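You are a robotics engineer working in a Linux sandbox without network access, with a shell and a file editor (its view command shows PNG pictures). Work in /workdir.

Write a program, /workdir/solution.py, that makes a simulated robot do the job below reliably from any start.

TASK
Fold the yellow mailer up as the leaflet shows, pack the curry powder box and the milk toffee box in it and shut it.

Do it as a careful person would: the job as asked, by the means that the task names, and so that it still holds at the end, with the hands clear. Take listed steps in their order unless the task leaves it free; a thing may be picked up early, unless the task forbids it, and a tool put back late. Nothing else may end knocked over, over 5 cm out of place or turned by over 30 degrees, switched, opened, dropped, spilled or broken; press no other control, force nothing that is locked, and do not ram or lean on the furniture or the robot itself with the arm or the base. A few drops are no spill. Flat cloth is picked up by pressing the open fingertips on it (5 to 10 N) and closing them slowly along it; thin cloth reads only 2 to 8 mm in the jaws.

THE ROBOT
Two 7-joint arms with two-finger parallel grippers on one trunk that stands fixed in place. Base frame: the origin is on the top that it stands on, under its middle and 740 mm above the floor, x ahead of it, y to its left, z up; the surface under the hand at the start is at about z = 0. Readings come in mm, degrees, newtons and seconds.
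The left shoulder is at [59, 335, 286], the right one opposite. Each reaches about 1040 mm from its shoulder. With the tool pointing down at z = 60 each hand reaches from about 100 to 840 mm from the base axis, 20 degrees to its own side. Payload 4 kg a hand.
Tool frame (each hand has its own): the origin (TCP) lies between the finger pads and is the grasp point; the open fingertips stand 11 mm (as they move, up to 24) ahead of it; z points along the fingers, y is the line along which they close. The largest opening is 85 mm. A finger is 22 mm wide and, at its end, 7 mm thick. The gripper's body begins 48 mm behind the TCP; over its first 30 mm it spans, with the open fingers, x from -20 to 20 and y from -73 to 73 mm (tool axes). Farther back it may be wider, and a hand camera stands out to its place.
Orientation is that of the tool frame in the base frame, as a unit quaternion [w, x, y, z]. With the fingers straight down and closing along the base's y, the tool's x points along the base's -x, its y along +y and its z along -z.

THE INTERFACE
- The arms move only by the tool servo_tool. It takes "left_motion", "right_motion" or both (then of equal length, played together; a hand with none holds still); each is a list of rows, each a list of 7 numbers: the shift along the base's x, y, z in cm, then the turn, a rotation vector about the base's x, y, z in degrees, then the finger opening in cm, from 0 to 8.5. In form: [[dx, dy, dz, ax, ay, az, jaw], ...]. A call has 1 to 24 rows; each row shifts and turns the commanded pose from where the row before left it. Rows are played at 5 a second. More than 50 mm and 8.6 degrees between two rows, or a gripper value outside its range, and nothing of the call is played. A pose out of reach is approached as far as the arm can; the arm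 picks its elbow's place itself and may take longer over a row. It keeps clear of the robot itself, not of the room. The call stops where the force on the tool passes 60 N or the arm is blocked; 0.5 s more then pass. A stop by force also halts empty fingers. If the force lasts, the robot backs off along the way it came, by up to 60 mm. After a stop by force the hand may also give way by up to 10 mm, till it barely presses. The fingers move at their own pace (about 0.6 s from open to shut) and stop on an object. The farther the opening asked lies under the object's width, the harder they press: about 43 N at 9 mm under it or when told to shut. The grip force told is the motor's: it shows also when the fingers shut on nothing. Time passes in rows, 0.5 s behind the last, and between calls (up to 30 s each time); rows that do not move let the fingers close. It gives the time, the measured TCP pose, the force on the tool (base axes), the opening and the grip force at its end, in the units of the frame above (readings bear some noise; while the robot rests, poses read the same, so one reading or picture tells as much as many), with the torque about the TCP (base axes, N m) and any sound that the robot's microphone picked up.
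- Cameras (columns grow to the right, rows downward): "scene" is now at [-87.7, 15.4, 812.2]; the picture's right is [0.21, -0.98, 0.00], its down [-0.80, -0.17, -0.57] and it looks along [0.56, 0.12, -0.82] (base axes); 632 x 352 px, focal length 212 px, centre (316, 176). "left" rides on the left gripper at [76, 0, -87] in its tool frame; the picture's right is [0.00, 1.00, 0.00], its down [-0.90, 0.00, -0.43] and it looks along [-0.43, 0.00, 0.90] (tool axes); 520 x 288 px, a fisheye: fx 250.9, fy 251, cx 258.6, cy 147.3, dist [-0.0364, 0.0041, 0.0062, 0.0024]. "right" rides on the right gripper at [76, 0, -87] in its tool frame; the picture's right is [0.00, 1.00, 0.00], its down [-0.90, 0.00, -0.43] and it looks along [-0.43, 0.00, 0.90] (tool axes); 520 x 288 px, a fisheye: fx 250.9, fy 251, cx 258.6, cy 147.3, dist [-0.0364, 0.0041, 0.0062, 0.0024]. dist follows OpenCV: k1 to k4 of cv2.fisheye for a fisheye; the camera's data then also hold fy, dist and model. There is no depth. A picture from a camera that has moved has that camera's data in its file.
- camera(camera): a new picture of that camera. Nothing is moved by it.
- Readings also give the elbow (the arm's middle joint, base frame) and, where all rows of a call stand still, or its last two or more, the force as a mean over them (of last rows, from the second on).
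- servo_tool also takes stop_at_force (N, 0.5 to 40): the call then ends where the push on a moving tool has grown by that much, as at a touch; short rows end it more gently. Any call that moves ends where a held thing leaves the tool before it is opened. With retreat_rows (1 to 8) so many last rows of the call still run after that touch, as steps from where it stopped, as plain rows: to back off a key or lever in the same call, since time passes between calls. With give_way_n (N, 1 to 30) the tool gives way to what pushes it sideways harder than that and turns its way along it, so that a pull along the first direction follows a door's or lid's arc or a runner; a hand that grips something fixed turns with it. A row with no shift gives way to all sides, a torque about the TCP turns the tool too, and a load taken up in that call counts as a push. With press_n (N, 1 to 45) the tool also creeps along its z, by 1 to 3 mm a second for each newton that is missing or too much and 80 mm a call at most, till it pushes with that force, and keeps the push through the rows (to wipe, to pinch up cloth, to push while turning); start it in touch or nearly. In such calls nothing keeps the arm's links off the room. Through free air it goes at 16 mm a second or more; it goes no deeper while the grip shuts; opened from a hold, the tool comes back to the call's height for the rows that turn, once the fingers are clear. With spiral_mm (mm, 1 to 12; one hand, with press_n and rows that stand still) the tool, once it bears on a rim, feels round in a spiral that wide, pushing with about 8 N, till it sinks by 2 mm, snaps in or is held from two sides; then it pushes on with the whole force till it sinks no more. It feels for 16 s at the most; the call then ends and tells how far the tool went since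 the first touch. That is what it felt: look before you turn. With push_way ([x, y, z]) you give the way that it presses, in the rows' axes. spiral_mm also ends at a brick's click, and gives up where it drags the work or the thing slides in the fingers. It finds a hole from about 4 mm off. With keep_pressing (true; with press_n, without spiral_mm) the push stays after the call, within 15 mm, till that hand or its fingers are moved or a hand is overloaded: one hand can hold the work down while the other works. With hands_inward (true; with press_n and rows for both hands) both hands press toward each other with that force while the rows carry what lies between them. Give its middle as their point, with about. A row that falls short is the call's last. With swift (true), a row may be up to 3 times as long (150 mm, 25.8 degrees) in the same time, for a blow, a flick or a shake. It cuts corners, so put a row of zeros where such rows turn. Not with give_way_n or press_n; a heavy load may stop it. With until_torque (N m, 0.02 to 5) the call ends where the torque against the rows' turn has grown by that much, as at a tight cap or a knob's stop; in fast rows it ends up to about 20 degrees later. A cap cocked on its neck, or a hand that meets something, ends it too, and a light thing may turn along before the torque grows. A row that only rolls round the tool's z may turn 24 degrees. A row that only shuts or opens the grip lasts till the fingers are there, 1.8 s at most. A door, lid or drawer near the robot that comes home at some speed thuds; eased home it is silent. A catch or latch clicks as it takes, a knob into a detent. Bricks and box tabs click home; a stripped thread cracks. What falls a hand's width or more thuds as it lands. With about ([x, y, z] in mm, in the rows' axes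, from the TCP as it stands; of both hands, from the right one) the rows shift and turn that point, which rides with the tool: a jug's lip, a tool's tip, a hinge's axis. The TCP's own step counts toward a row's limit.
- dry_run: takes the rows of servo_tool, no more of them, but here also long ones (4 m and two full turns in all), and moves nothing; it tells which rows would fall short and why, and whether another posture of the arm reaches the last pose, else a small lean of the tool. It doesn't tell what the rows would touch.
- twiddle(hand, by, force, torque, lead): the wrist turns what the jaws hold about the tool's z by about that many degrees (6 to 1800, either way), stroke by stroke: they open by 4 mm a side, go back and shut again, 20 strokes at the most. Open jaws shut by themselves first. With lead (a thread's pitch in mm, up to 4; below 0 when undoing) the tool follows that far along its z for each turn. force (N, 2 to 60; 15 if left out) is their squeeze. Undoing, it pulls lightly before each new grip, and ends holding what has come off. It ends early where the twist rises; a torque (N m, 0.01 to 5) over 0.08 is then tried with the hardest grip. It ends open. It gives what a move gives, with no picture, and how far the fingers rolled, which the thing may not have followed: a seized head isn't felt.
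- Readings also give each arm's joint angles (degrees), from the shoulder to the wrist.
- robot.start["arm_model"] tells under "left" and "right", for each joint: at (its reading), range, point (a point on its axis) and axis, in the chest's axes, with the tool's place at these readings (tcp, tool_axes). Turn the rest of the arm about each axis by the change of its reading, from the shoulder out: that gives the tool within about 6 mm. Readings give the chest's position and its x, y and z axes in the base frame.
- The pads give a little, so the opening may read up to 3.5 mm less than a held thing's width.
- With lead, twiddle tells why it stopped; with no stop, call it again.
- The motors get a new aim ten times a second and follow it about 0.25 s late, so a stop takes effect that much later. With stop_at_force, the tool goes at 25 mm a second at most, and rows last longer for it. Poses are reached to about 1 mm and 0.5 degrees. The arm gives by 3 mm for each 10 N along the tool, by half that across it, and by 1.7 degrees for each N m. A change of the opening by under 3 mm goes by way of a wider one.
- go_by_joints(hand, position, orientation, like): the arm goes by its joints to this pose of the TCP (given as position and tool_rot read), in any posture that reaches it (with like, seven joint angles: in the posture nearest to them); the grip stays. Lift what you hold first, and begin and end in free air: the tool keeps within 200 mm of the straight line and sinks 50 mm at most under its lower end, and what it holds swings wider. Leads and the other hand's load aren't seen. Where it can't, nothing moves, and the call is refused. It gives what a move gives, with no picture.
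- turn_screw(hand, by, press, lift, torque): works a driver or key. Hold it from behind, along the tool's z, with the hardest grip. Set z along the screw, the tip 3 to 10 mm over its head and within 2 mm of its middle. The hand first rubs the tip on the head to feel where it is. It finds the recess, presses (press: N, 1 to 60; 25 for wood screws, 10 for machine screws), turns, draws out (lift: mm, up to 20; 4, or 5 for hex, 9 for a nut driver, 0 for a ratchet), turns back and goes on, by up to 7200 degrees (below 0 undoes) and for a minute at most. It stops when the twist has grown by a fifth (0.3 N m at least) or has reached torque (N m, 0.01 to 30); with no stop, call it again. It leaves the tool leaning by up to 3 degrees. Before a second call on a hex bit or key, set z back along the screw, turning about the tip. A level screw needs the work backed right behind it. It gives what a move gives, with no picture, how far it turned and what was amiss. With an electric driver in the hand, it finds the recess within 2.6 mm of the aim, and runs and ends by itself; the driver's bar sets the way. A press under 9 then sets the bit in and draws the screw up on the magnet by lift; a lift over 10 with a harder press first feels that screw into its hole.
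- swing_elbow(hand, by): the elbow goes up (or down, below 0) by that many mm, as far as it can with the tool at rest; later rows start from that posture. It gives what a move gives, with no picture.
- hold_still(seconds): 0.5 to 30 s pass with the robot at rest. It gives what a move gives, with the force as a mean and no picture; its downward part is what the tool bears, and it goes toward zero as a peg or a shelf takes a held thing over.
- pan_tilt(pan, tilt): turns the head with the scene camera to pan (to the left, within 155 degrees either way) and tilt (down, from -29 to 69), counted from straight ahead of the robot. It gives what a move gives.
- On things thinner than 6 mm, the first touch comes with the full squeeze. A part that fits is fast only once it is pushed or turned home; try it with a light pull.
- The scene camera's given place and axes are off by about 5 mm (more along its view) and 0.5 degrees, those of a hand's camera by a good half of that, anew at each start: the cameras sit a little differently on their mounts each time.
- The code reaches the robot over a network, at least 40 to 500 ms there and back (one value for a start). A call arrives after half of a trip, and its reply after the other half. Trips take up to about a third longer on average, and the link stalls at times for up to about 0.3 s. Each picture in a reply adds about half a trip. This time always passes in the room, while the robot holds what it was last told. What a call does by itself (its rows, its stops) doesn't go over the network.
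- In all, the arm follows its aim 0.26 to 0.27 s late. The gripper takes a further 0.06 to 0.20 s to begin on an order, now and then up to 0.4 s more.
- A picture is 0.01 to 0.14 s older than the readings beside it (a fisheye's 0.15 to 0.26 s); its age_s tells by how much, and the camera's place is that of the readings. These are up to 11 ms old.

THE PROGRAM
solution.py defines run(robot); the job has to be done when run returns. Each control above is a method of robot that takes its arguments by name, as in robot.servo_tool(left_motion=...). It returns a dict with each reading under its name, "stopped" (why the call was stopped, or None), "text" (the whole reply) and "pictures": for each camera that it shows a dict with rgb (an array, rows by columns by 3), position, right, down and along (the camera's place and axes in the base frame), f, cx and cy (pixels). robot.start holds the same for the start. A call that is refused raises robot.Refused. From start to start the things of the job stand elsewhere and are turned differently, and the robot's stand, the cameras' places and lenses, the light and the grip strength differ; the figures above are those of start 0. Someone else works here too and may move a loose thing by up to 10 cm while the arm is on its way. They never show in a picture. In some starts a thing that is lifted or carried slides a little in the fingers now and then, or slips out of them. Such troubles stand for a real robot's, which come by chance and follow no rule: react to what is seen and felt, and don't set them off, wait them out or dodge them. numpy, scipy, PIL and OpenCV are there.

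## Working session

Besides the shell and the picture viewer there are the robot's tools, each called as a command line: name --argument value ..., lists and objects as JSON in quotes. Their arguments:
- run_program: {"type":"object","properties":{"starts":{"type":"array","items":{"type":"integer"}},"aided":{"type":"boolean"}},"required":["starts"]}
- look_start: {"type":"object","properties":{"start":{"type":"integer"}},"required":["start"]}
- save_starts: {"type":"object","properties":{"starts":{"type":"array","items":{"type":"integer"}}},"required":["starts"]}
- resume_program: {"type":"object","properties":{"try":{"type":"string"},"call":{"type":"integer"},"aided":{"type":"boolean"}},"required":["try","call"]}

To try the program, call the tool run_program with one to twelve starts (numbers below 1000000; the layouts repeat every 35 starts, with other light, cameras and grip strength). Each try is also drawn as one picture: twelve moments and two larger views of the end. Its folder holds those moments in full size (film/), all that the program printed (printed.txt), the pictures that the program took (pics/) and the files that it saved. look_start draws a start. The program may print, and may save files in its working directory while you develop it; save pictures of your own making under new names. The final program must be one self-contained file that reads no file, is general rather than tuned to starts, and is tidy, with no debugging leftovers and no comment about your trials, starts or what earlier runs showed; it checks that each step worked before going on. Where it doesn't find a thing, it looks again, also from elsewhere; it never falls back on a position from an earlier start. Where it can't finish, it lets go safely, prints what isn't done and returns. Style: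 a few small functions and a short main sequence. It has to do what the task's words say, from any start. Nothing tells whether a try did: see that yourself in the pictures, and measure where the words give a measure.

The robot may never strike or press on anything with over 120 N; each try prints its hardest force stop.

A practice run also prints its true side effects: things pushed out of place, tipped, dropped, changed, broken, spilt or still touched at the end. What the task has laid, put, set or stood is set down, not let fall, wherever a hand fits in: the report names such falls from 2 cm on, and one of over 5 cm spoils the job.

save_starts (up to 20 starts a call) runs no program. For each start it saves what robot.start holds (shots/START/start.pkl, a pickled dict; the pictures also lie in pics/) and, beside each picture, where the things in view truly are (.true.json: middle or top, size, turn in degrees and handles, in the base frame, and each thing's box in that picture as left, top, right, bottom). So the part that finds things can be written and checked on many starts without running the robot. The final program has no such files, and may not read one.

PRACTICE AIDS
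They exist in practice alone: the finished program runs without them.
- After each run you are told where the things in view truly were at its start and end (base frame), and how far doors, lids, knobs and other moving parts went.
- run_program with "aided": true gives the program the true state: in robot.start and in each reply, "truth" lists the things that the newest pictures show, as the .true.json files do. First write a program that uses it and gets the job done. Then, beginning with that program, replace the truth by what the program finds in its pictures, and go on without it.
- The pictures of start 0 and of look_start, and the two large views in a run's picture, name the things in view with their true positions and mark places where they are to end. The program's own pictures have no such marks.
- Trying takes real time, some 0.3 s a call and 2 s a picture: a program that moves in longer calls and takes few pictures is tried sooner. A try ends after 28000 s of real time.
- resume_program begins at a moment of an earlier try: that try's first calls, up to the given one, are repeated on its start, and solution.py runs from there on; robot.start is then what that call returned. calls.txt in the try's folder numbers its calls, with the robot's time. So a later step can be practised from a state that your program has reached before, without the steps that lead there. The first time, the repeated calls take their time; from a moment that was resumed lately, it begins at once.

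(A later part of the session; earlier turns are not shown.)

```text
truly, at the start (base frame, mm): yellow mailer middle [92.0, -134.0, 2.0], turned -90.0 degrees; curry powder box middle [230.0, 150.0, 9.0], turned -115.0 degrees; yellow mailer inside top [96.0, -134.0, 3.0], turned -90.0 degrees; milk toffee box middle [201.0, -301.0, 9.0], turned -126.0 degrees; leaflet middle [454.0, -70.0, 133.0], turned -90.0 degrees; yellow mailer tuck flap middle [332.0, -135.0, 2.0], turned to -0.0 degrees (shut 90.0, open 0.0); yellow mailer left lid wing middle [255.0, -35.0, 2.0], turned to 0.0 degrees (shut 90.0, open 0.0); yellow mailer lid middle [255.0, -134.0, 2.0], turned to -0.0 degrees (shut 90.0, open 0.0); yellow mailer left back ear middle [173.0, -27.0, 2.0], turned to 0.0 degrees (shut 90.0, open 0.0); yellow mailer back wall middle [175.0, -134.0, 2.0], turned to -0.0 degrees (shut 90.0, open 0.0); yellow mailer right lid wing middle [255.0, -234.0, 2.0], turned to 0.0 degrees (shut 90.0, open 0.0); leaflet middle [661.0, -70.0, 133.0], turned 90.0 degrees; dough roll middle [255.0, -750.0, 32.0], turned -90.0 degrees; yellow mailer right back ear middle [173.0, -242.0, 2.0], turned to 0.0 degrees (shut 90.0, open 0.0); yellow mailer left outer wall middle [93.0, -15.0, 2.0], turned to -0.0 degrees (shut 90.0, open 0.0); yellow mailer left wall top middle [93.0, 19.0, 2.0], turned to -0.0 degrees (shut 90.0, open 0.0)
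truly, at the end (base frame, mm): yellow mailer middle [307.0, 258.0, 2.0], turned 60.0 degrees; curry powder box middle [349.0, -391.0, 9.0], turned -144.0 degrees; yellow mailer inside top [303.0, 260.0, 3.0], turned 60.0 degrees; milk toffee box middle [260.0, -122.0, 9.0], turned -119.0 degrees; yellow mailer tuck flap middle [229.0, 303.0, 184.0], turned to 0.8 degrees (shut 90.0, open 0.0); yellow mailer lid middle [237.0, 298.0, 108.0], turned to 13.1 degrees (shut 90.0, open 0.0); yellow mailer left lid wing middle [188.0, 212.0, 108.0], turned to 0.0 degrees (shut 90.0, open 0.0); yellow mailer right lid wing middle [286.0, 384.0, 108.0], turned to 0.1 degrees (shut 90.0, open 0.0); yellow mailer front wall middle [353.0, 232.0, 32.0], turned to 85.9 degrees (shut 90.0, open 0.0); yellow mailer left front ear middle [294.0, 143.0, 31.0], turned to 17.3 degrees (shut 90.0, open 0.0); yellow mailer back wall middle [252.0, 289.0, 30.0], turned to 69.3 degrees (shut 90.0, open 0.0); yellow mailer left back ear middle [197.0, 198.0, 27.0], turned to -9.4 degrees (shut 90.0, open 0.0); yellow mailer right back ear middle [314.0, 354.0, 37.0], turned to 86.3 degrees (shut 90.0, open 0.0); yellow mailer right front ear middle [385.0, 326.0, 32.0], turned to 56.0 degrees (shut 90.0, open 0.0); yellow mailer left outer wall middle [248.0, 155.0, 2.0], turned to 0.6 degrees (shut 90.0, open 0.0); yellow mailer left wall top middle [231.0, 126.0, 2.0], turned to 0.8 degrees (shut 90.0, open 0.0)
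truly, parts that move: yellow mailer tuck flap turns from 90 (shut) to 0 (open) degrees: -0 at the start, -11.6 to 14.3 on the way, 0.8 at the end; yellow mailer left lid wing turns from 90 (shut) to 0 (open) degrees: 0 at the start, 0 to 0.1 on the way, 0 at the end; yellow mailer lid turns from 90 (shut) to 0 (open) degrees: -0 at the start, -0.3 to 36.9 on the way, 13.1 at the end; yellow mailer left back ear turns from 90 (shut) to 0 (open) degrees: 0 at the start, -27.1 to 0.2 on the way, -9.4 at the end; yellow mailer back wall turns from 90 (shut) to 0 (open) degrees: -0 at the start, -0.1 to 147.8 on the way, 69.3 at the end; yellow mailer right lid wing turns from 90 (shut) to 0 (open) degrees: 0 at the start, 0 to 0.2 on the way, 0.1 at the end; yellow mailer right back ear turns from 90 (shut) to 0 (open) degrees: 0 at the start, -27.1 to 169.3 on the way, 86.3 at the end; yellow mailer left outer wall turns from 90 (shut) to 0 (open) degrees: -0 at the start, -0.2 to 0.9 on the way, 0.6 at the end

start 19: the program ran to its end; ended at 3049 s after 1384 calls; force stops 0; side effects: parcel toffee was dropped, not set down; milk toffee box was let fall 28 cm into its place; picture: runs/086_start19/film.png
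truly, at the start (base frame, mm): yellow mailer middle [83.0, 163.0, 2.0], turned -78.0 degrees; curry powder box middle [285.0, 420.0, 9.0], turned -114.0 degrees; yellow mailer inside top [87.0, 163.0, 3.0], turned -78.0 degrees; milk toffee box middle [49.0, -218.0, 9.0], turned 113.0 degrees; leaflet middle [454.0, 130.0, 133.0], turned -90.0 degrees; yellow mailer right lid wing middle [263.0, 98.0, 2.0], turned to 0.0 degrees (shut 90.0, open 0.0); yellow mailer tuck flap middle [318.0, 211.0, 2.0], turned to -0.0 degrees (shut 90.0, open 0.0); yellow mailer right back ear middle [184.0, 74.0, 2.0], turned to 0.0 degrees (shut 90.0, open 0.0); yellow mailer lid middle [242.0, 195.0, 2.0], turned to -0.0 degrees (shut 90.0, open 0.0); leaflet middle [661.0, 130.0, 133.0], turned 90.0 degrees; yellow mailer left lid wing middle [222.0, 293.0, 2.0], turned to 0.0 degrees (shut 90.0, open 0.0); yellow mailer back wall middle [164.0, 179.0, 2.0], turned to -0.0 degrees (shut 90.0, open 0.0); yellow mailer right inner wall middle [121.0, -19.0, 2.0], turned to -0.0 degrees (shut 90.0, open 0.0); yellow mailer right wall top middle [114.0, 13.0, 2.0], turned to -0.0 degrees (shut 90.0, open 0.0); yellow mailer right outer wall middle [107.0, 46.0, 2.0], turned to -0.0 degrees (shut 90.0, open 0.0); yellow mailer left back ear middle [141.0, 284.0, 2.0], turned to 0.0 degrees (shut 90.0, open 0.0)
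truly, at the end (base frame, mm): yellow mailer middle [201.0, 283.0, 2.0], turned 90.0 degrees; curry powder box middle [202.0, 319.0, 12.0], turned 1.0 degrees; yellow mailer inside top [197.0, 283.0, 3.0], turned 90.0 degrees; milk toffee box middle [664.0, -125.0, 9.0], turned -37.0 degrees; press stand middle [180.0, -750.0, 103.0], turned -90.0 degrees; dough roll middle [255.0, -550.0, 32.0], turned -90.0 degrees; brass die middle [140.0, -560.0, 11.0], turned -90.0 degrees; yellow mailer right lid wing middle [148.0, 382.0, 112.0], turned to -1.2 degrees (shut 90.0, open 0.0); dough saucer middle [255.0, -550.0, 3.0], turned -90.0 degrees; leaflet middle [429.0, -750.0, 133.0], turned -90.0 degrees; steel barrel middle [140.0, -450.0, 35.0], turned -90.0 degrees; ring cradle middle [20.0, -510.0, 7.0], turned -86.0 degrees; yellow mailer right wall top middle [201.0, 368.0, 63.0], turned to 89.6 degrees (shut 90.0, open 0.0); yellow mailer tuck flap middle [158.0, 283.0, 188.0], turned to 0.8 degrees (shut 90.0, open 0.0); yellow mailer right outer wall middle [201.0, 371.0, 32.0], turned to 89.5 degrees (shut 90.0, open 0.0)
truly, parts that move: yellow mailer right lid wing turns from 90 (shut) to 0 (open) degrees: 0 at the start, -2 to 0.3 on the way, -1.2 at the end; yellow mailer tuck flap turns from 90 (shut) to 0 (open) degrees: -0 at the start, -13 to 14.2 on the way, 0.8 at the end; yellow mailer right back ear turns from 90 (shut) to 0 (open) degrees: 0 at the start, -28.3 to 169.5 on the way, 89.4 at the end; yellow mailer lid turns from 90 (shut) to 0 (open) degrees: -0 at the start, -0 to 39.9 on the way, 13.4 at the end; yellow mailer left lid wing turns from 90 (shut) to 0 (open) degrees: 0 at the start, 0 to 0.2 on the way, 0.1 at the end; yellow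 mailer back wall turns from 90 (shut) to 0 (open) degrees: -0 at the start, -0 to 148.6 on the way, 83.4 at the end; yellow mailer right inner wall turns from 90 (shut) to 0 (open) degrees: -0 at the start, -0 to 135.4 on the way, 89.4 at the end; yellow mailer right wall top turns from 90 (shut) to 0 (open) degrees: -0 at the start, -0.8 to 91.7 on the way, 89.6 at the end

start 33: the program ran to its end; ended at 660 s after 268 calls; force stops 0; side effects: none; picture: runs/086_start33/film.png
truly, at the start (base frame, mm): yellow mailer middle [164.0, 2.0, 2.0], turned 114.0 degrees; curry powder box middle [173.0, 344.0, 9.0], turned 18.0 degrees; yellow mailer inside top [160.0, 0.0, 3.0], turned 114.0 degrees; milk toffee box middle [192.0, -334.0, 9.0], turned 81.0 degrees; leaflet middle [443.0, 32.0, 133.0], turned -93.0 degrees; leaflet middle [661.0, 30.0, 133.0], turned 90.0 degrees; yellow mailer front wall middle [239.0, 35.0, 2.0], turned to 0.0 degrees (shut 90.0, open 0.0); yellow mailer left front ear middle [281.0, -64.0, 2.0], turned to -0.0 degrees (shut 90.0, open 0.0); yellow mailer right front ear middle [194.0, 133.0, 2.0], turned to -0.0 degrees (shut 90.0, open 0.0); yellow mailer left inner wall middle [240.0, -168.0, 2.0], turned to -0.0 degrees (shut 90.0, open 0.0); yellow mailer left wall top middle [226.0, -138.0, 2.0], turned to -0.0 degrees (shut 90.0, open 0.0); yellow mailer left outer wall middle [212.0, -107.0, 2.0], turned to -0.0 degrees (shut 90.0, open 0.0); yellow mailer right outer wall middle [116.0, 110.0, 2.0], turned to -0.0 degrees (shut 90.0, open 0.0); yellow mailer right wall top middle [102.0, 141.0, 2.0], turned to -0.0 degrees (shut 90.0, open 0.0); yellow mailer left back ear middle [134.0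, -129.0, 2.0], turned to 0.0 degrees (shut 90.0, open 0.0); yellow mailer right inner wall middle [89.0, 171.0, 2.0], turned to -0.0 degrees (shut 90.0, open 0.0)
truly, at the end (base frame, mm): yellow mailer middle [79.0, 146.0, 2.0], turned 142.0 degrees; curry powder box middle [173.0, 344.0, 9.0], turned 18.0 degrees; yellow mailer inside top [77.0, 142.0, 3.0], turned 142.0 degrees; milk toffee box middle [192.0, -334.0, 9.0], turned 81.0 degrees; yellow mailer front wall middle [129.0, 209.0, 8.0], turned to 12.9 degrees (shut 90.0, open 0.0); yellow mailer back wall middle [28.0, 81.0, 2.0], turned to 0.1 degrees (shut 90.0, open 0.0); yellow mailer right front ear middle [44.0, 275.0, 8.0], turned to -1.0 degrees (shut 90.0, open 0.0); yellow mailer right outer wall middle [-15.0, 219.0, 2.0], turned to 0.5 degrees (shut 90.0, open 0.0); yellow mailer left front ear middle [213.0, 142.0, 8.0], turned to 0.0 degrees (shut 90.0, open 0.0); yellow mailer left outer wall middle [173.0, 72.0, 2.0], turned to 0.2 degrees (shut 90.0, open 0.0); yellow mailer right back ear middle [-55.0, 148.0, 2.0], turned to 0.5 degrees (shut 90.0, open 0.0); yellow mailer left back ear middle [114.0, 16.0, 2.0], turned to 0.4 degrees (shut 90.0, open 0.0); yellow mailer right wall top middle [-41.0, 240.0, 2.0], turned to -0.0 degrees (shut 90.0, open 0.0); yellow mailer left wall top middle [199.0, 51.0, 2.0], turned to -0.1 degrees (shut 90.0, open 0.0); yellow mailer lid middle [-21.0, 18.0, 2.0], turned to -0.1 degrees (shut 90.0, open 0.0); yellow mailer right inner wall middle [-67.0, 260.0, 2.0], turned to -0.0 degrees (shut 90.0, open 0.0)
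truly, parts that move: yellow mailer front wall turns from 90 (shut) to 0 (open) degrees: 0 at the start, 0 to 35 on the way, 12.9 at the end; yellow mailer left front ear turns from 90 (shut) to 0 (open) degrees: -0 at the start, -0 to 0.1 on the way, 0 at the end; yellow mailer right front ear turns from 90 (shut) to 0 (open) degrees: -0 at the start, -3.7 to -0 on the way, -1 at the end; yellow mailer left inner wall turns from 90 (shut) to 0 (open) degrees: -0 at the start, -0 to -0 on the way, -0 at the end; yellow mailer left wall top turns from 90 (shut) to 0 (open) degrees: -0 at the start, -0.1 to -0 on the way, -0.1 at the end; yellow mailer left outer wall turns from 90 (shut) to 0 (open) degrees: -0 at the start, -0 to 0.3 on the way, 0.2 at the end; yellow mailer right outer wall turns from 90 (shut) to 0 (open) degrees: -0 at the start, -0 to 0.6 on the way, 0.5 at the end; yellow mailer right wall top turns from 90 (shut) to 0 (open) degrees: -0 at the start, -0 to -0 on the way, -0 at the end

start 23: the program ran to its end; ended at 1541 s after 688 calls; force stops 0; side effects: none; picture: runs/086_start23/film.png
truly, at the start (base frame, mm): yellow mailer middle [197.0, -58.0, 2.0], turned 111.0 degrees; curry powder box middle [234.0, -411.0, 9.0], turned -158.0 degrees; yellow mailer inside top [193.0, -59.0, 3.0], turned 111.0 degrees; milk toffee box middle [59.0, 191.0, 9.0], turned -74.0 degrees; yellow mailer left inner wall middle [263.0, -231.0, 2.0], turned to -0.0 degrees (shut 90.0, open 0.0); yellow mailer left front ear middle [310.0, -129.0, 2.0], turned to -0.0 degrees (shut 90.0, open 0.0); yellow mailer front wall middle [273.0, -28.0, 2.0], turned to 0.0 degrees (shut 90.0, open 0.0); yellow mailer left wall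 top middle [251.0, -200.0, 2.0], turned to -0.0 degrees (shut 90.0, open 0.0); yellow mailer left outer wall middle [239.0, -169.0, 2.0], turned to -0.0 degrees (shut 90.0, open 0.0)
truly, at the end (base frame, mm): yellow mailer middle [490.0, 240.0, -664.0], turned 61.0 degrees; curry powder box middle [234.0, -411.0, 9.0], turned -158.0 degrees; yellow mailer inside top [493.0, 238.0, -661.0], turned 61.0 degrees; milk toffee box middle [258.0, -177.0, 9.0], turned -58.0 degrees; press stand middle [70.0, 800.0, 103.0], turned 90.0 degrees; dough roll middle [-5.0, 600.0, 32.0], turned 90.0 degrees; steel barrel middle [110.0, 500.0, 35.0], turned 90.0 degrees; ring cradle middle [230.0, 560.0, 7.0], turned 94.0 degrees; dough saucer middle [-5.0, 600.0, 3.0], turned 90.0 degrees; leaflet middle [-179.0, 800.0, 133.0], turned 90.0 degrees
truly, parts that move: yellow mailer left inner wall turns from 90 (shut) to 0 (open) degrees: -0 at the start, -0 to -0 on the way, -0 at the end; yellow mailer left front ear turns from 90 (shut) to 0 (open) degrees: -0 at the start, -78.8 to 162.3 on the way, 82.1 at the end; yellow mailer front wall turns from 90 (shut) to 0 (open) degrees: 0 at the start, 0 to 161.6 on the way, 87.5 at the end; yellow mailer left wall top turns from 90 (shut) to 0 (open) degrees: -0 at the start, -0 to 2.1 on the way, 0.8 at the end; yellow mailer left outer wall turns from 90 (shut) to 0 (open) degrees: -0 at the start, -0.2 to 1.2 on the way, -0 at the end; yellow mailer left back ear turns from 90 (shut) to 0 (open) degrees: 0 at the start, -30.3 to 168.4 on the way, 86 at the end; yellow mailer right front ear turns from 90 (shut) to 0 (open) degrees: -0 at the start, -78.8 to 166.6 on the way, 89.4 at the end; yellow mailer back wall turns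 from 90 (shut) to 0 (open) degrees: -0 at the start, -0 to 149.2 on the way, 87.4 at the end

start 2: the program ran to its end; ended at 3592 s after 1614 calls; force stops 0; side effects: none; picture: runs/086_start2/film.png
truly, at the start (base frame, mm): yellow mailer middle [494.0, 417.0, 2.0], turned 62.0 degrees; curry powder box middle [858.0, 375.0, 9.0], turned 176.0 degrees; yellow mailer inside top [490.0, 419.0, 3.0], turned 62.0 degrees; milk toffee box middle [304.0, 313.0, 9.0], turned -95.0 degrees; leaflet middle [530.0, 46.0, 133.0], turned 180.0 degrees; yellow mailer lid middle [351.0, 494.0, 2.0], turned to -0.0 degrees (shut 90.0, open 0.0); yellow mailer back wall middle [421.0, 456.0, 2.0], turned to -0.0 degrees (shut 90.0, open 0.0); yellow mailer right lid wing middle [398.0, 582.0, 2.0], turned to 0.0 degrees (shut 90.0, open 0.0); yellow mailer tuck flap middle [283.0, 530.0, 2.0], turned to -0.0 degrees (shut 90.0, open 0.0); leaflet middle [530.0, -162.0, 133.0], turned 0.0 degrees; yellow mailer right back ear middle [474.0, 550.0, 2.0], turned to 0.0 degrees (shut 90.0, open 0.0); yellow mailer left inner wall middle [405.0, 253.0, 2.0], turned to -0.0 degrees (shut 90.0, open 0.0); yellow mailer left lid wing middle [303.0, 407.0, 2.0], turned to 0.0 degrees (shut 90.0, open 0.0); yellow mailer left back ear middle [372.0, 361.0, 2.0], turned to 0.0 degrees (shut 90.0, open 0.0); yellow mailer left wall top middle [421.0, 282.0, 2.0], turned to -0.0 degrees (shut 90.0, open 0.0); yellow mailer right outer wall middle [550.0, 522.0, 2.0], turned to -0.0 degrees (shut 90.0, open 0.0)
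truly, at the end (base frame, mm): yellow mailer middle [581.0, 259.0, 2.0], turned 60.0 degrees; curry powder box middle [600.0, 294.0, 12.0], turned 149.0 degrees; milk toffee box middle [555.0, 227.0, 12.0], turned -31.0 degrees; yellow mailer tuck flap middle [574.0, 263.0, 165.0], turned to 73.6 degrees (shut 90.0, open 0.0); yellow mailer left lid wing middle [523.0, 201.0, 109.0], turned to 84.4 degrees (shut 90.0, open 0.0); yellow mailer lid middle [544.0, 281.0, 112.0], turned to 7.4 degrees (shut 90.0, open 0.0); yellow mailer left wall top middle [538.0, 186.0, 62.0], turned to 93.4 degrees (shut 90.0, open 0.0); yellow mailer front wall middle [625.0, 233.0, 32.0], turned to 90.2 degrees (shut 90.0, open 0.0); yellow mailer left inner wall middle [540.0, 189.0, 32.0], turned to 85.9 degrees (shut 90.0, open 0.0); yellow mailer left outer wall middle [536.0, 183.0, 32.0], turned to 89.6 degrees (shut 90.0, open 0.0); yellow mailer right wall top middle [624.0, 333.0, 63.0], turned to 85.2 degrees (shut 90.0, open 0.0); yellow mailer back wall middle [537.0, 285.0, 32.0], turned to 91.3 degrees (shut 90.0, open 0.0); yellow mailer right inner wall middle [622.0, 329.0, 33.0], turned to 94.1 degrees (shut 90.0, open 0.0); leaflet middle [530.0, 46.0, 133.0], turned 180.0 degrees; wide pierced sleeve middle [195.0, -455.0, 38.0], turned 0.0 degrees; leaflet middle [530.0, -162.0, 133.0], turned 0.0 degrees
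truly, parts that move: yellow mailer lid turns from 90 (shut) to 0 (open) degrees: -0 at the start, -1.9 to 39.6 on the way, 7.4 at the end; yellow mailer back wall turns from 90 (shut) to 0 (open) degrees: -0 at the start, -0 to 149.2 on the way, 91.3 at the end; yellow mailer right lid wing turns from 90 (shut) to 0 (open) degrees: 0 at the start, 0 to 161.2 on the way, 92.1 at the end; yellow mailer tuck flap turns from 90 (shut) to 0 (open) degrees: -0 at the start, -12.1 to 123.2 on the way, 73.6 at the end; yellow mailer right back ear turns from 90 (shut) to 0 (open) degrees: 0 at the start, -30.4 to 170.5 on the way, 89.5 at the end; yellow mailer left inner wall turns from 90 (shut) to 0 (open) degrees: -0 at the start, -0 to 137.9 on the way, 85.9 at the end; yellow mailer left lid wing turns from 90 (shut) to 0 (open) degrees: 0 at the start, -4.7 to 161.1 on the way, 84.4 at the end; yellow mailer left back ear turns from 90 (shut) to 0 (open) degrees: 0 at the start, -30.4 to 170.9 on the way, 89.5 at the end

start 3: the program ran to its end; ended at 1333 s after 631 calls; force stops 0; side effects: none; picture: runs/086_start3/film.png
truly, at the start (base frame, mm): yellow mailer middle [537.0, 423.0, 2.0], turned -175.0 degrees; curry powder box middle [851.0, 400.0, 9.0], turned -31.0 degrees; yellow mailer inside top [538.0, 419.0, 3.0], turned -175.0 degrees; milk toffee box middle [282.0, 203.0, 9.0], turned -18.0 degrees; yellow mailer right front ear middle [423.0, 493.0, 2.0], turned to -0.0 degrees (shut 90.0, open 0.0); yellow mailer front wall middle [530.0, 504.0, 2.0], turned to 0.0 degrees (shut 90.0, open 0.0); leaflet middle [530.0, 46.0, 133.0], turned 180.0 degrees; yellow mailer right outer wall middle [419.0, 412.0, 2.0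], turned to -0.0 degrees (shut 90.0, open 0.0); yellow mailer left front ear middle [637.0, 513.0, 2.0], turned to -0.0 degrees (shut 90.0, open 0.0); yellow mailer right wall top middle [385.0, 408.0, 2.0], turned to -0.0 degrees (shut 90.0, open 0.0); yellow mailer right inner wall middle [352.0, 405.0, 2.0], turned to -0.0 degrees (shut 90.0, open 0.0); yellow mailer left outer wall middle [656.0, 434.0, 2.0], turned to -0.0 degrees (shut 90.0, open 0.0); yellow mailer right back ear middle [438.0, 333.0, 2.0], turned to 0.0 degrees (shut 90.0, open 0.0); yellow mailer back wall middle [545.0, 341.0, 2.0], turned to -0.0 degrees (shut 90.0, open 0.0); yellow mailer left wall top middle [690.0, 437.0, 2.0], turned to -0.0 degrees (shut 90.0, open 0.0); leaflet middle [530.0, -162.0, 133.0], turned 0.0 degrees
truly, at the end (base frame, mm): yellow mailer middle [331.0, 433.0, 2.0], turned 127.0 degrees; curry powder box middle [851.0, 400.0, 9.0], turned -31.0 degrees; yellow mailer inside top [328.0, 431.0, 3.0], turned 127.0 degrees; milk toffee box middle [169.0, 60.0, 9.0], turned -18.0 degrees; yellow mailer tuck flap middle [258.0, 377.0, 184.0], turned to 0.9 degrees (shut 90.0, open 0.0); yellow mailer lid middle [267.0, 385.0, 108.0], turned to 10.9 degrees (shut 90.0, open 0.0); yellow mailer left lid wing middle [325.0, 304.0, 108.0], turned to -5.4 degrees (shut 90.0, open 0.0); yellow mailer right lid wing middle [207.0, 463.0, 108.0], turned to -0.0 degrees (shut 90.0, open 0.0); yellow mailer front wall middle [371.0, 464.0, 32.0], turned to 92.8 degrees (shut 90.0, open 0.0); yellow mailer left front ear middle [444.0, 392.0, 31.0], turned to -42.2 degrees (shut 90.0, open 0.0); yellow mailer back wall middle [282.0, 396.0, 30.0], turned to 70.0 degrees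 (shut 90.0, open 0.0); yellow mailer left back ear middle [343.0, 308.0, 27.0], turned to -11.9 degrees (shut 90.0, open 0.0); yellow mailer right back ear middle [247.0, 477.0, 37.0], turned to 87.6 degrees (shut 90.0, open 0.0); yellow mailer left outer wall middle [403.0, 339.0, 2.0], turned to 0.5 degrees (shut 90.0, open 0.0); yellow mailer right front ear middle [299.0, 542.0, 30.0], turned to 24.6 degrees (shut 90.0, open 0.0); yellow mailer left wall top middle [423.0, 312.0, 2.0], turned to 0.8 degrees (shut 90.0, open 0.0)
truly, parts that move: yellow mailer right front ear turns from 90 (shut) to 0 (open) degrees: -0 at the start, -78.1 to 60.4 on the way, 24.6 at the end; yellow mailer front wall turns from 90 (shut) to 0 (open) degrees: 0 at the start, 0 to 161.1 on the way, 92.8 at the end; yellow mailer right outer wall turns from 90 (shut) to 0 (open) degrees: -0 at the start, -0.8 to 0.4 on the way, 0.1 at the end; yellow mailer left front ear turns from 90 (shut) to 0 (open) degrees: -0 at the start, -78.1 to -0 on the way, -42.2 at the end; yellow mailer right wall top turns from 90 (shut) to 0 (open) degrees: -0 at the start, -0 to 1.3 on the way, 1.1 at the end; yellow mailer right inner wall turns from 90 (shut) to 0 (open) degrees: -0 at the start, -0 to 0.5 on the way, 0.5 at the end; yellow mailer left outer wall turns from 90 (shut) to 0 (open) degrees: -0 at the start, -0.2 to 1 on the way, 0.5 at the end; yellow mailer right back ear turns from 90 (shut) to 0 (open) degrees: 0 at the start, -33.8 to 171.6 on the way, 87.6 at the end

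start 11: the program ran to its end; ended at 2690 s after 1175 calls; force stops 0; side effects: none; picture: runs/086_start11/film.png
truly, at the start (base frame, mm): yellow mailer middle [519.0, 473.0, 2.0], turned -171.0 degrees; curry powder box middle [830.0, 377.0, 9.0], turned 27.0 degrees; yellow mailer inside top [520.0, 469.0, 3.0], turned -171.0 degrees; milk toffee box middle [328.0, 256.0, 9.0], turned -27.0 degrees; yellow mailer front wall middle [506.0, 553.0, 2.0], turned to 0.0 degrees (shut 90.0, open 0.0); yellow mailer left front ear middle [612.0, 570.0, 2.0], turned to -0.0 degrees (shut 90.0, open 0.0); yellow mailer right front ear middle [400.0, 535.0, 2.0], turned to -0.0 degrees (shut 90.0, open 0.0); leaflet middle [530.0, 46.0, 133.0], turned -180.0 degrees; yellow mailer left outer wall middle [636.0, 492.0, 2.0], turned to -0.0 degrees (shut 90.0, open 0.0); yellow mailer right outer wall middle [401.0, 454.0, 2.0], turned to -0.0 degrees (shut 90.0, open 0.0); yellow mailer back wall middle [532.0, 392.0, 2.0], turned to -0.0 degrees (shut 90.0, open 0.0); yellow mailer left wall top middle [670.0, 497.0, 2.0], turned to -0.0 degrees (shut 90.0, open 0.0); yellow mailer right wall top middle [368.0, 448.0, 2.0], turned to -0.0 degrees (shut 90.0, open 0.0); yellow mailer left back ear middle [638.0, 411.0, 2.0], turned to 0.0 degrees (shut 90.0, open 0.0); yellow mailer right back ear middle [426.0, 376.0, 2.0], turned to 0.0 degrees (shut 90.0, open 0.0); yellow mailer left inner wall middle [702.0, 503.0, 2.0], turned to -0.0 degrees (shut 90.0, open 0.0)
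truly, at the end (base frame, mm): wide pierced sleeve middle [195.0, -455.0, 38.0], turned 0.0 degrees
truly, parts that move: yellow mailer front wall turns from 90 (shut) to 0 (open) degrees: 0 at the start, 0 to 161 on the way, 89.1 at the end; yellow mailer left front ear turns from 90 (shut) to 0 (open) degrees: -0 at the start, -77.9 to 160.6 on the way, 89.4 at the end; yellow mailer right front ear turns from 90 (shut) to 0 (open) degrees: -0 at the start, -77.9 to 172 on the way, 89.4 at the end; yellow mailer left outer wall turns from 90 (shut) to 0 (open) degrees: -0 at the start, -0.3 to 90.5 on the way, 89.5 at the end; yellow mailer right outer wall turns from 90 (shut) to 0 (open) degrees: -0 at the start, -0 to 90.5 on the way, 89.5 at the end; yellow mailer back wall turns from 90 (shut) to 0 (open) degrees: -0 at the start, -0 to 147.8 on the way, 91.3 at the end; yellow mailer left wall top turns from 90 (shut) to 0 (open) degrees: -0 at the start, -0 to 93.9 on the way, 89.7 at the end; yellow mailer right wall top turns from 90 (shut) to 0 (open) degrees: -0 at the start, -0.2 to 94 on the way, 89.8 at the end

start 25: the program ran to its end; ended at 2806 s after 1200 calls; force stops 0; side effects: none; picture: runs/086_start25/film.png
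truly, at the start (base frame, mm): yellow mailer middle [536.0, 473.0, 2.0], turned 155.0 degrees; curry powder box middle [804.0, 441.0, 9.0], turned -89.0 degrees; yellow mailer inside top [535.0, 470.0, 3.0], turned 155.0 degrees; milk toffee box middle [228.0, 382.0, 9.0], turned 88.0 degrees; leaflet middle [530.0, 51.0, 133.0], turned 180.0 degrees; yellow mailer right back ear middle [405.0, 445.0, 2.0], turned to 0.0 degrees (shut 90.0, open 0.0); leaflet middle [530.0, -162.0, 133.0], turned 0.0 degrees; yellow mailer right lid wing middle [378.0, 368.0, 2.0], turned to 0.0 degrees (shut 90.0, open 0.0); yellow mailer right outer wall middle [428.0, 523.0, 2.0], turned to -0.0 degrees (shut 90.0, open 0.0); yellow mailer back wall middle [502.0, 399.0, 2.0], turned to -0.0 degrees (shut 90.0, open 0.0); yellow mailer right wall top middle [398.0, 538.0, 2.0], turned to -0.0 degrees (shut 90.0, open 0.0); yellow mailer lid middle [468.0, 326.0, 2.0], turned to -0.0 degrees (shut 90.0, open 0.0); yellow mailer right inner wall middle [368.0, 551.0, 2.0], turned to -0.0 degrees (shut 90.0, open 0.0); yellow mailer right front ear middle [473.0, 592.0, 2.0], turned to -0.0 degrees (shut 90.0, open 0.0); yellow mailer tuck flap middle [436.0, 256.0, 2.0], turned to -0.0 degrees (shut 90.0, open 0.0); yellow mailer front wall middle [571.0, 547.0, 2.0], turned to 0.0 degrees (shut 90.0, open 0.0)
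truly, at the end (base frame, mm): wide pierced sleeve middle [195.0, -455.0, 38.0], turned 0.0 degrees
truly, parts that move: yellow mailer right back ear turns from 90 (shut) to 0 (open) degrees: 0 at the start, -32.7 to 171.2 on the way, 89.4 at the end; yellow mailer right lid wing turns from 90 (shut) to 0 (open) degrees: 0 at the start, 0 to 163.6 on the way, 93.7 at the end; yellow mailer right outer wall turns from 90 (shut) to 0 (open) degrees: -0 at the start, -0 to 90.5 on the way, 89.5 at the end; yellow mailer back wall turns from 90 (shut) to 0 (open) degrees: -0 at the start, -0 to 149.9 on the way, 91 at the end; yellow mailer right wall top turns from 90 (shut) to 0 (open) degrees: -0 at the start, -0.9 to 92.1 on the way, 87.5 at the end; yellow mailer lid turns from 90 (shut) to 0 (open) degrees: -0 at the start, -0.7 to 91.7 on the way, 91.7 at the end; yellow mailer right inner wall turns from 90 (shut) to 0 (open) degrees: -0 at the start, -0 to 135.9 on the way, 91.8 at the end; yellow mailer right front ear turns from 90 (shut) to 0 (open) degrees: -0 at the start, -75.9 to 170 on the way, 89.4 at the end

start 31: the program ran to its end; ended at 1132 s after 516 calls; force stops 1, the hardest at 60 N; side effects: none; picture: runs/086_start31/film.png
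truly, at the start (base frame, mm): yellow mailer middle [587.0, 476.0, 2.0], turned -170.0 degrees; curry powder box middle [886.0, 273.0, 9.0], turned 13.0 degrees; yellow mailer inside top [588.0, 472.0, 3.0], turned -170.0 degrees; milk toffee box middle [200.0, 439.0, 9.0], turned 46.0 degrees; yellow mailer right inner wall middle [404.0, 444.0, 2.0], turned to -0.0 degrees (shut 90.0, open 0.0); yellow mailer right wall top middle [436.0, 450.0, 2.0], turned to -0.0 degrees (shut 90.0, open 0.0); yellow mailer right outer wall middle [470.0, 456.0, 2.0], turned to -0.0 degrees (shut 90.0, open 0.0); yellow mailer right front ear middle [467.0, 537.0, 2.0], turned to -0.0 degrees (shut 90.0, open 0.0); leaflet middle [572.0, 69.0, 133.0], turned -176.0 degrees; yellow mailer right back ear middle [495.0, 378.0, 2.0], turned to 0.0 degrees (shut 90.0, open 0.0); yellow mailer front wall middle [573.0, 557.0, 2.0], turned to 0.0 degrees (shut 90.0, open 0.0); leaflet middle [530.0, -162.0, 133.0], turned 0.0 degrees; yellow mailer right lid wing middle [517.0, 299.0, 2.0], turned to 0.0 degrees (shut 90.0, open 0.0); yellow mailer back wall middle [601.0, 395.0, 2.0], turned to -0.0 degrees (shut 90.0, open 0.0); yellow mailer lid middle [615.0, 316.0, 2.0], turned to -0.0 degrees (shut 90.0, open 0.0); yellow mailer left front ear middle [679.0, 574.0, 2.0], turned to -0.0 degrees (shut 90.0, open 0.0)
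truly, at the end (base frame, mm): yellow mailer middle [354.0, 423.0, 2.0], turned 92.0 degrees; curry powder box middle [886.0, 273.0, 9.0], turned 13.0 degrees; yellow mailer inside top [350.0, 423.0, 3.0], turned 92.0 degrees; milk toffee box middle [168.0, 89.0, 9.0], turned 15.0 degrees; yellow mailer tuck flap middle [298.0, 421.0, 188.0], turned to 0.8 degrees (shut 90.0, open 0.0); yellow mailer lid middle [294.0, 421.0, 112.0], turned to 12.6 degrees (shut 90.0, open 0.0); yellow mailer right lid wing middle [291.0, 520.0, 112.0], turned to 0.2 degrees (shut 90.0, open 0.0); yellow mailer front wall middle [405.0, 425.0, 32.0], turned to 92.2 degrees (shut 90.0, open 0.0); yellow mailer right front ear middle [391.0, 530.0, 30.0], turned to 25.3 degrees (shut 90.0, open 0.0); yellow mailer left lid wing middle [298.0, 322.0, 112.0], turned to 0.2 degrees (shut 90.0, open 0.0); yellow mailer left front ear middle [423.0, 323.0, 31.0], turned to -41.1 degrees (shut 90.0, open 0.0); yellow mailer back wall middle [298.0, 421.0, 32.0], turned to 79.9 degrees (shut 90.0, open 0.0); yellow mailer right outer wall middle [350.0, 542.0, 2.0], turned to 0.1 degrees (shut 90.0, open 0.0); yellow mailer right back ear middle [290.0, 528.0, 29.0], turned to -11.6 degrees (shut 90.0, open 0.0); yellow mailer right wall top middle [349.0, 576.0, 2.0], turned to 0.6 degrees (shut 90.0, open 0.0); yellow mailer right inner wall middle [348.0, 609.0, 2.0], turned to 0.1 degrees (shut 90.0, open 0.0)
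truly, parts that move: yellow mailer right inner wall turns from 90 (shut) to 0 (open) degrees: -0 at the start, -0 to 0.4 on the way, 0.1 at the end; yellow mailer right wall top turns from 90 (shut) to 0 (open) degrees: -0 at the start, -0.4 to 1 on the way, 0.6 at the end; yellow mailer right outer wall turns from 90 (shut) to 0 (open) degrees: -0 at the start, -1.5 to 0.5 on the way, 0.1 at the end; yellow mailer right front ear turns from 90 (shut) to 0 (open) degrees: -0 at the start, -76.3 to 60.1 on the way, 25.3 at the end; yellow mailer right back ear turns from 90 (shut) to 0 (open) degrees: 0 at the start, -30.7 to 0.3 on the way, -11.6 at the end; yellow mailer front wall turns from 90 (shut) to 0 (open) degrees: 0 at the start, 0 to 160.6 on the way, 92.2 at the end; yellow mailer right lid wing turns from 90 (shut) to 0 (open) degrees: 0 at the start, 0 to 0.2 on the way, 0.2 at the end; yellow mailer back wall turns from 90 (shut) to 0 (open) degrees: -0 at the start, -0 to 149.3 on the way, 79.9 at the end
```

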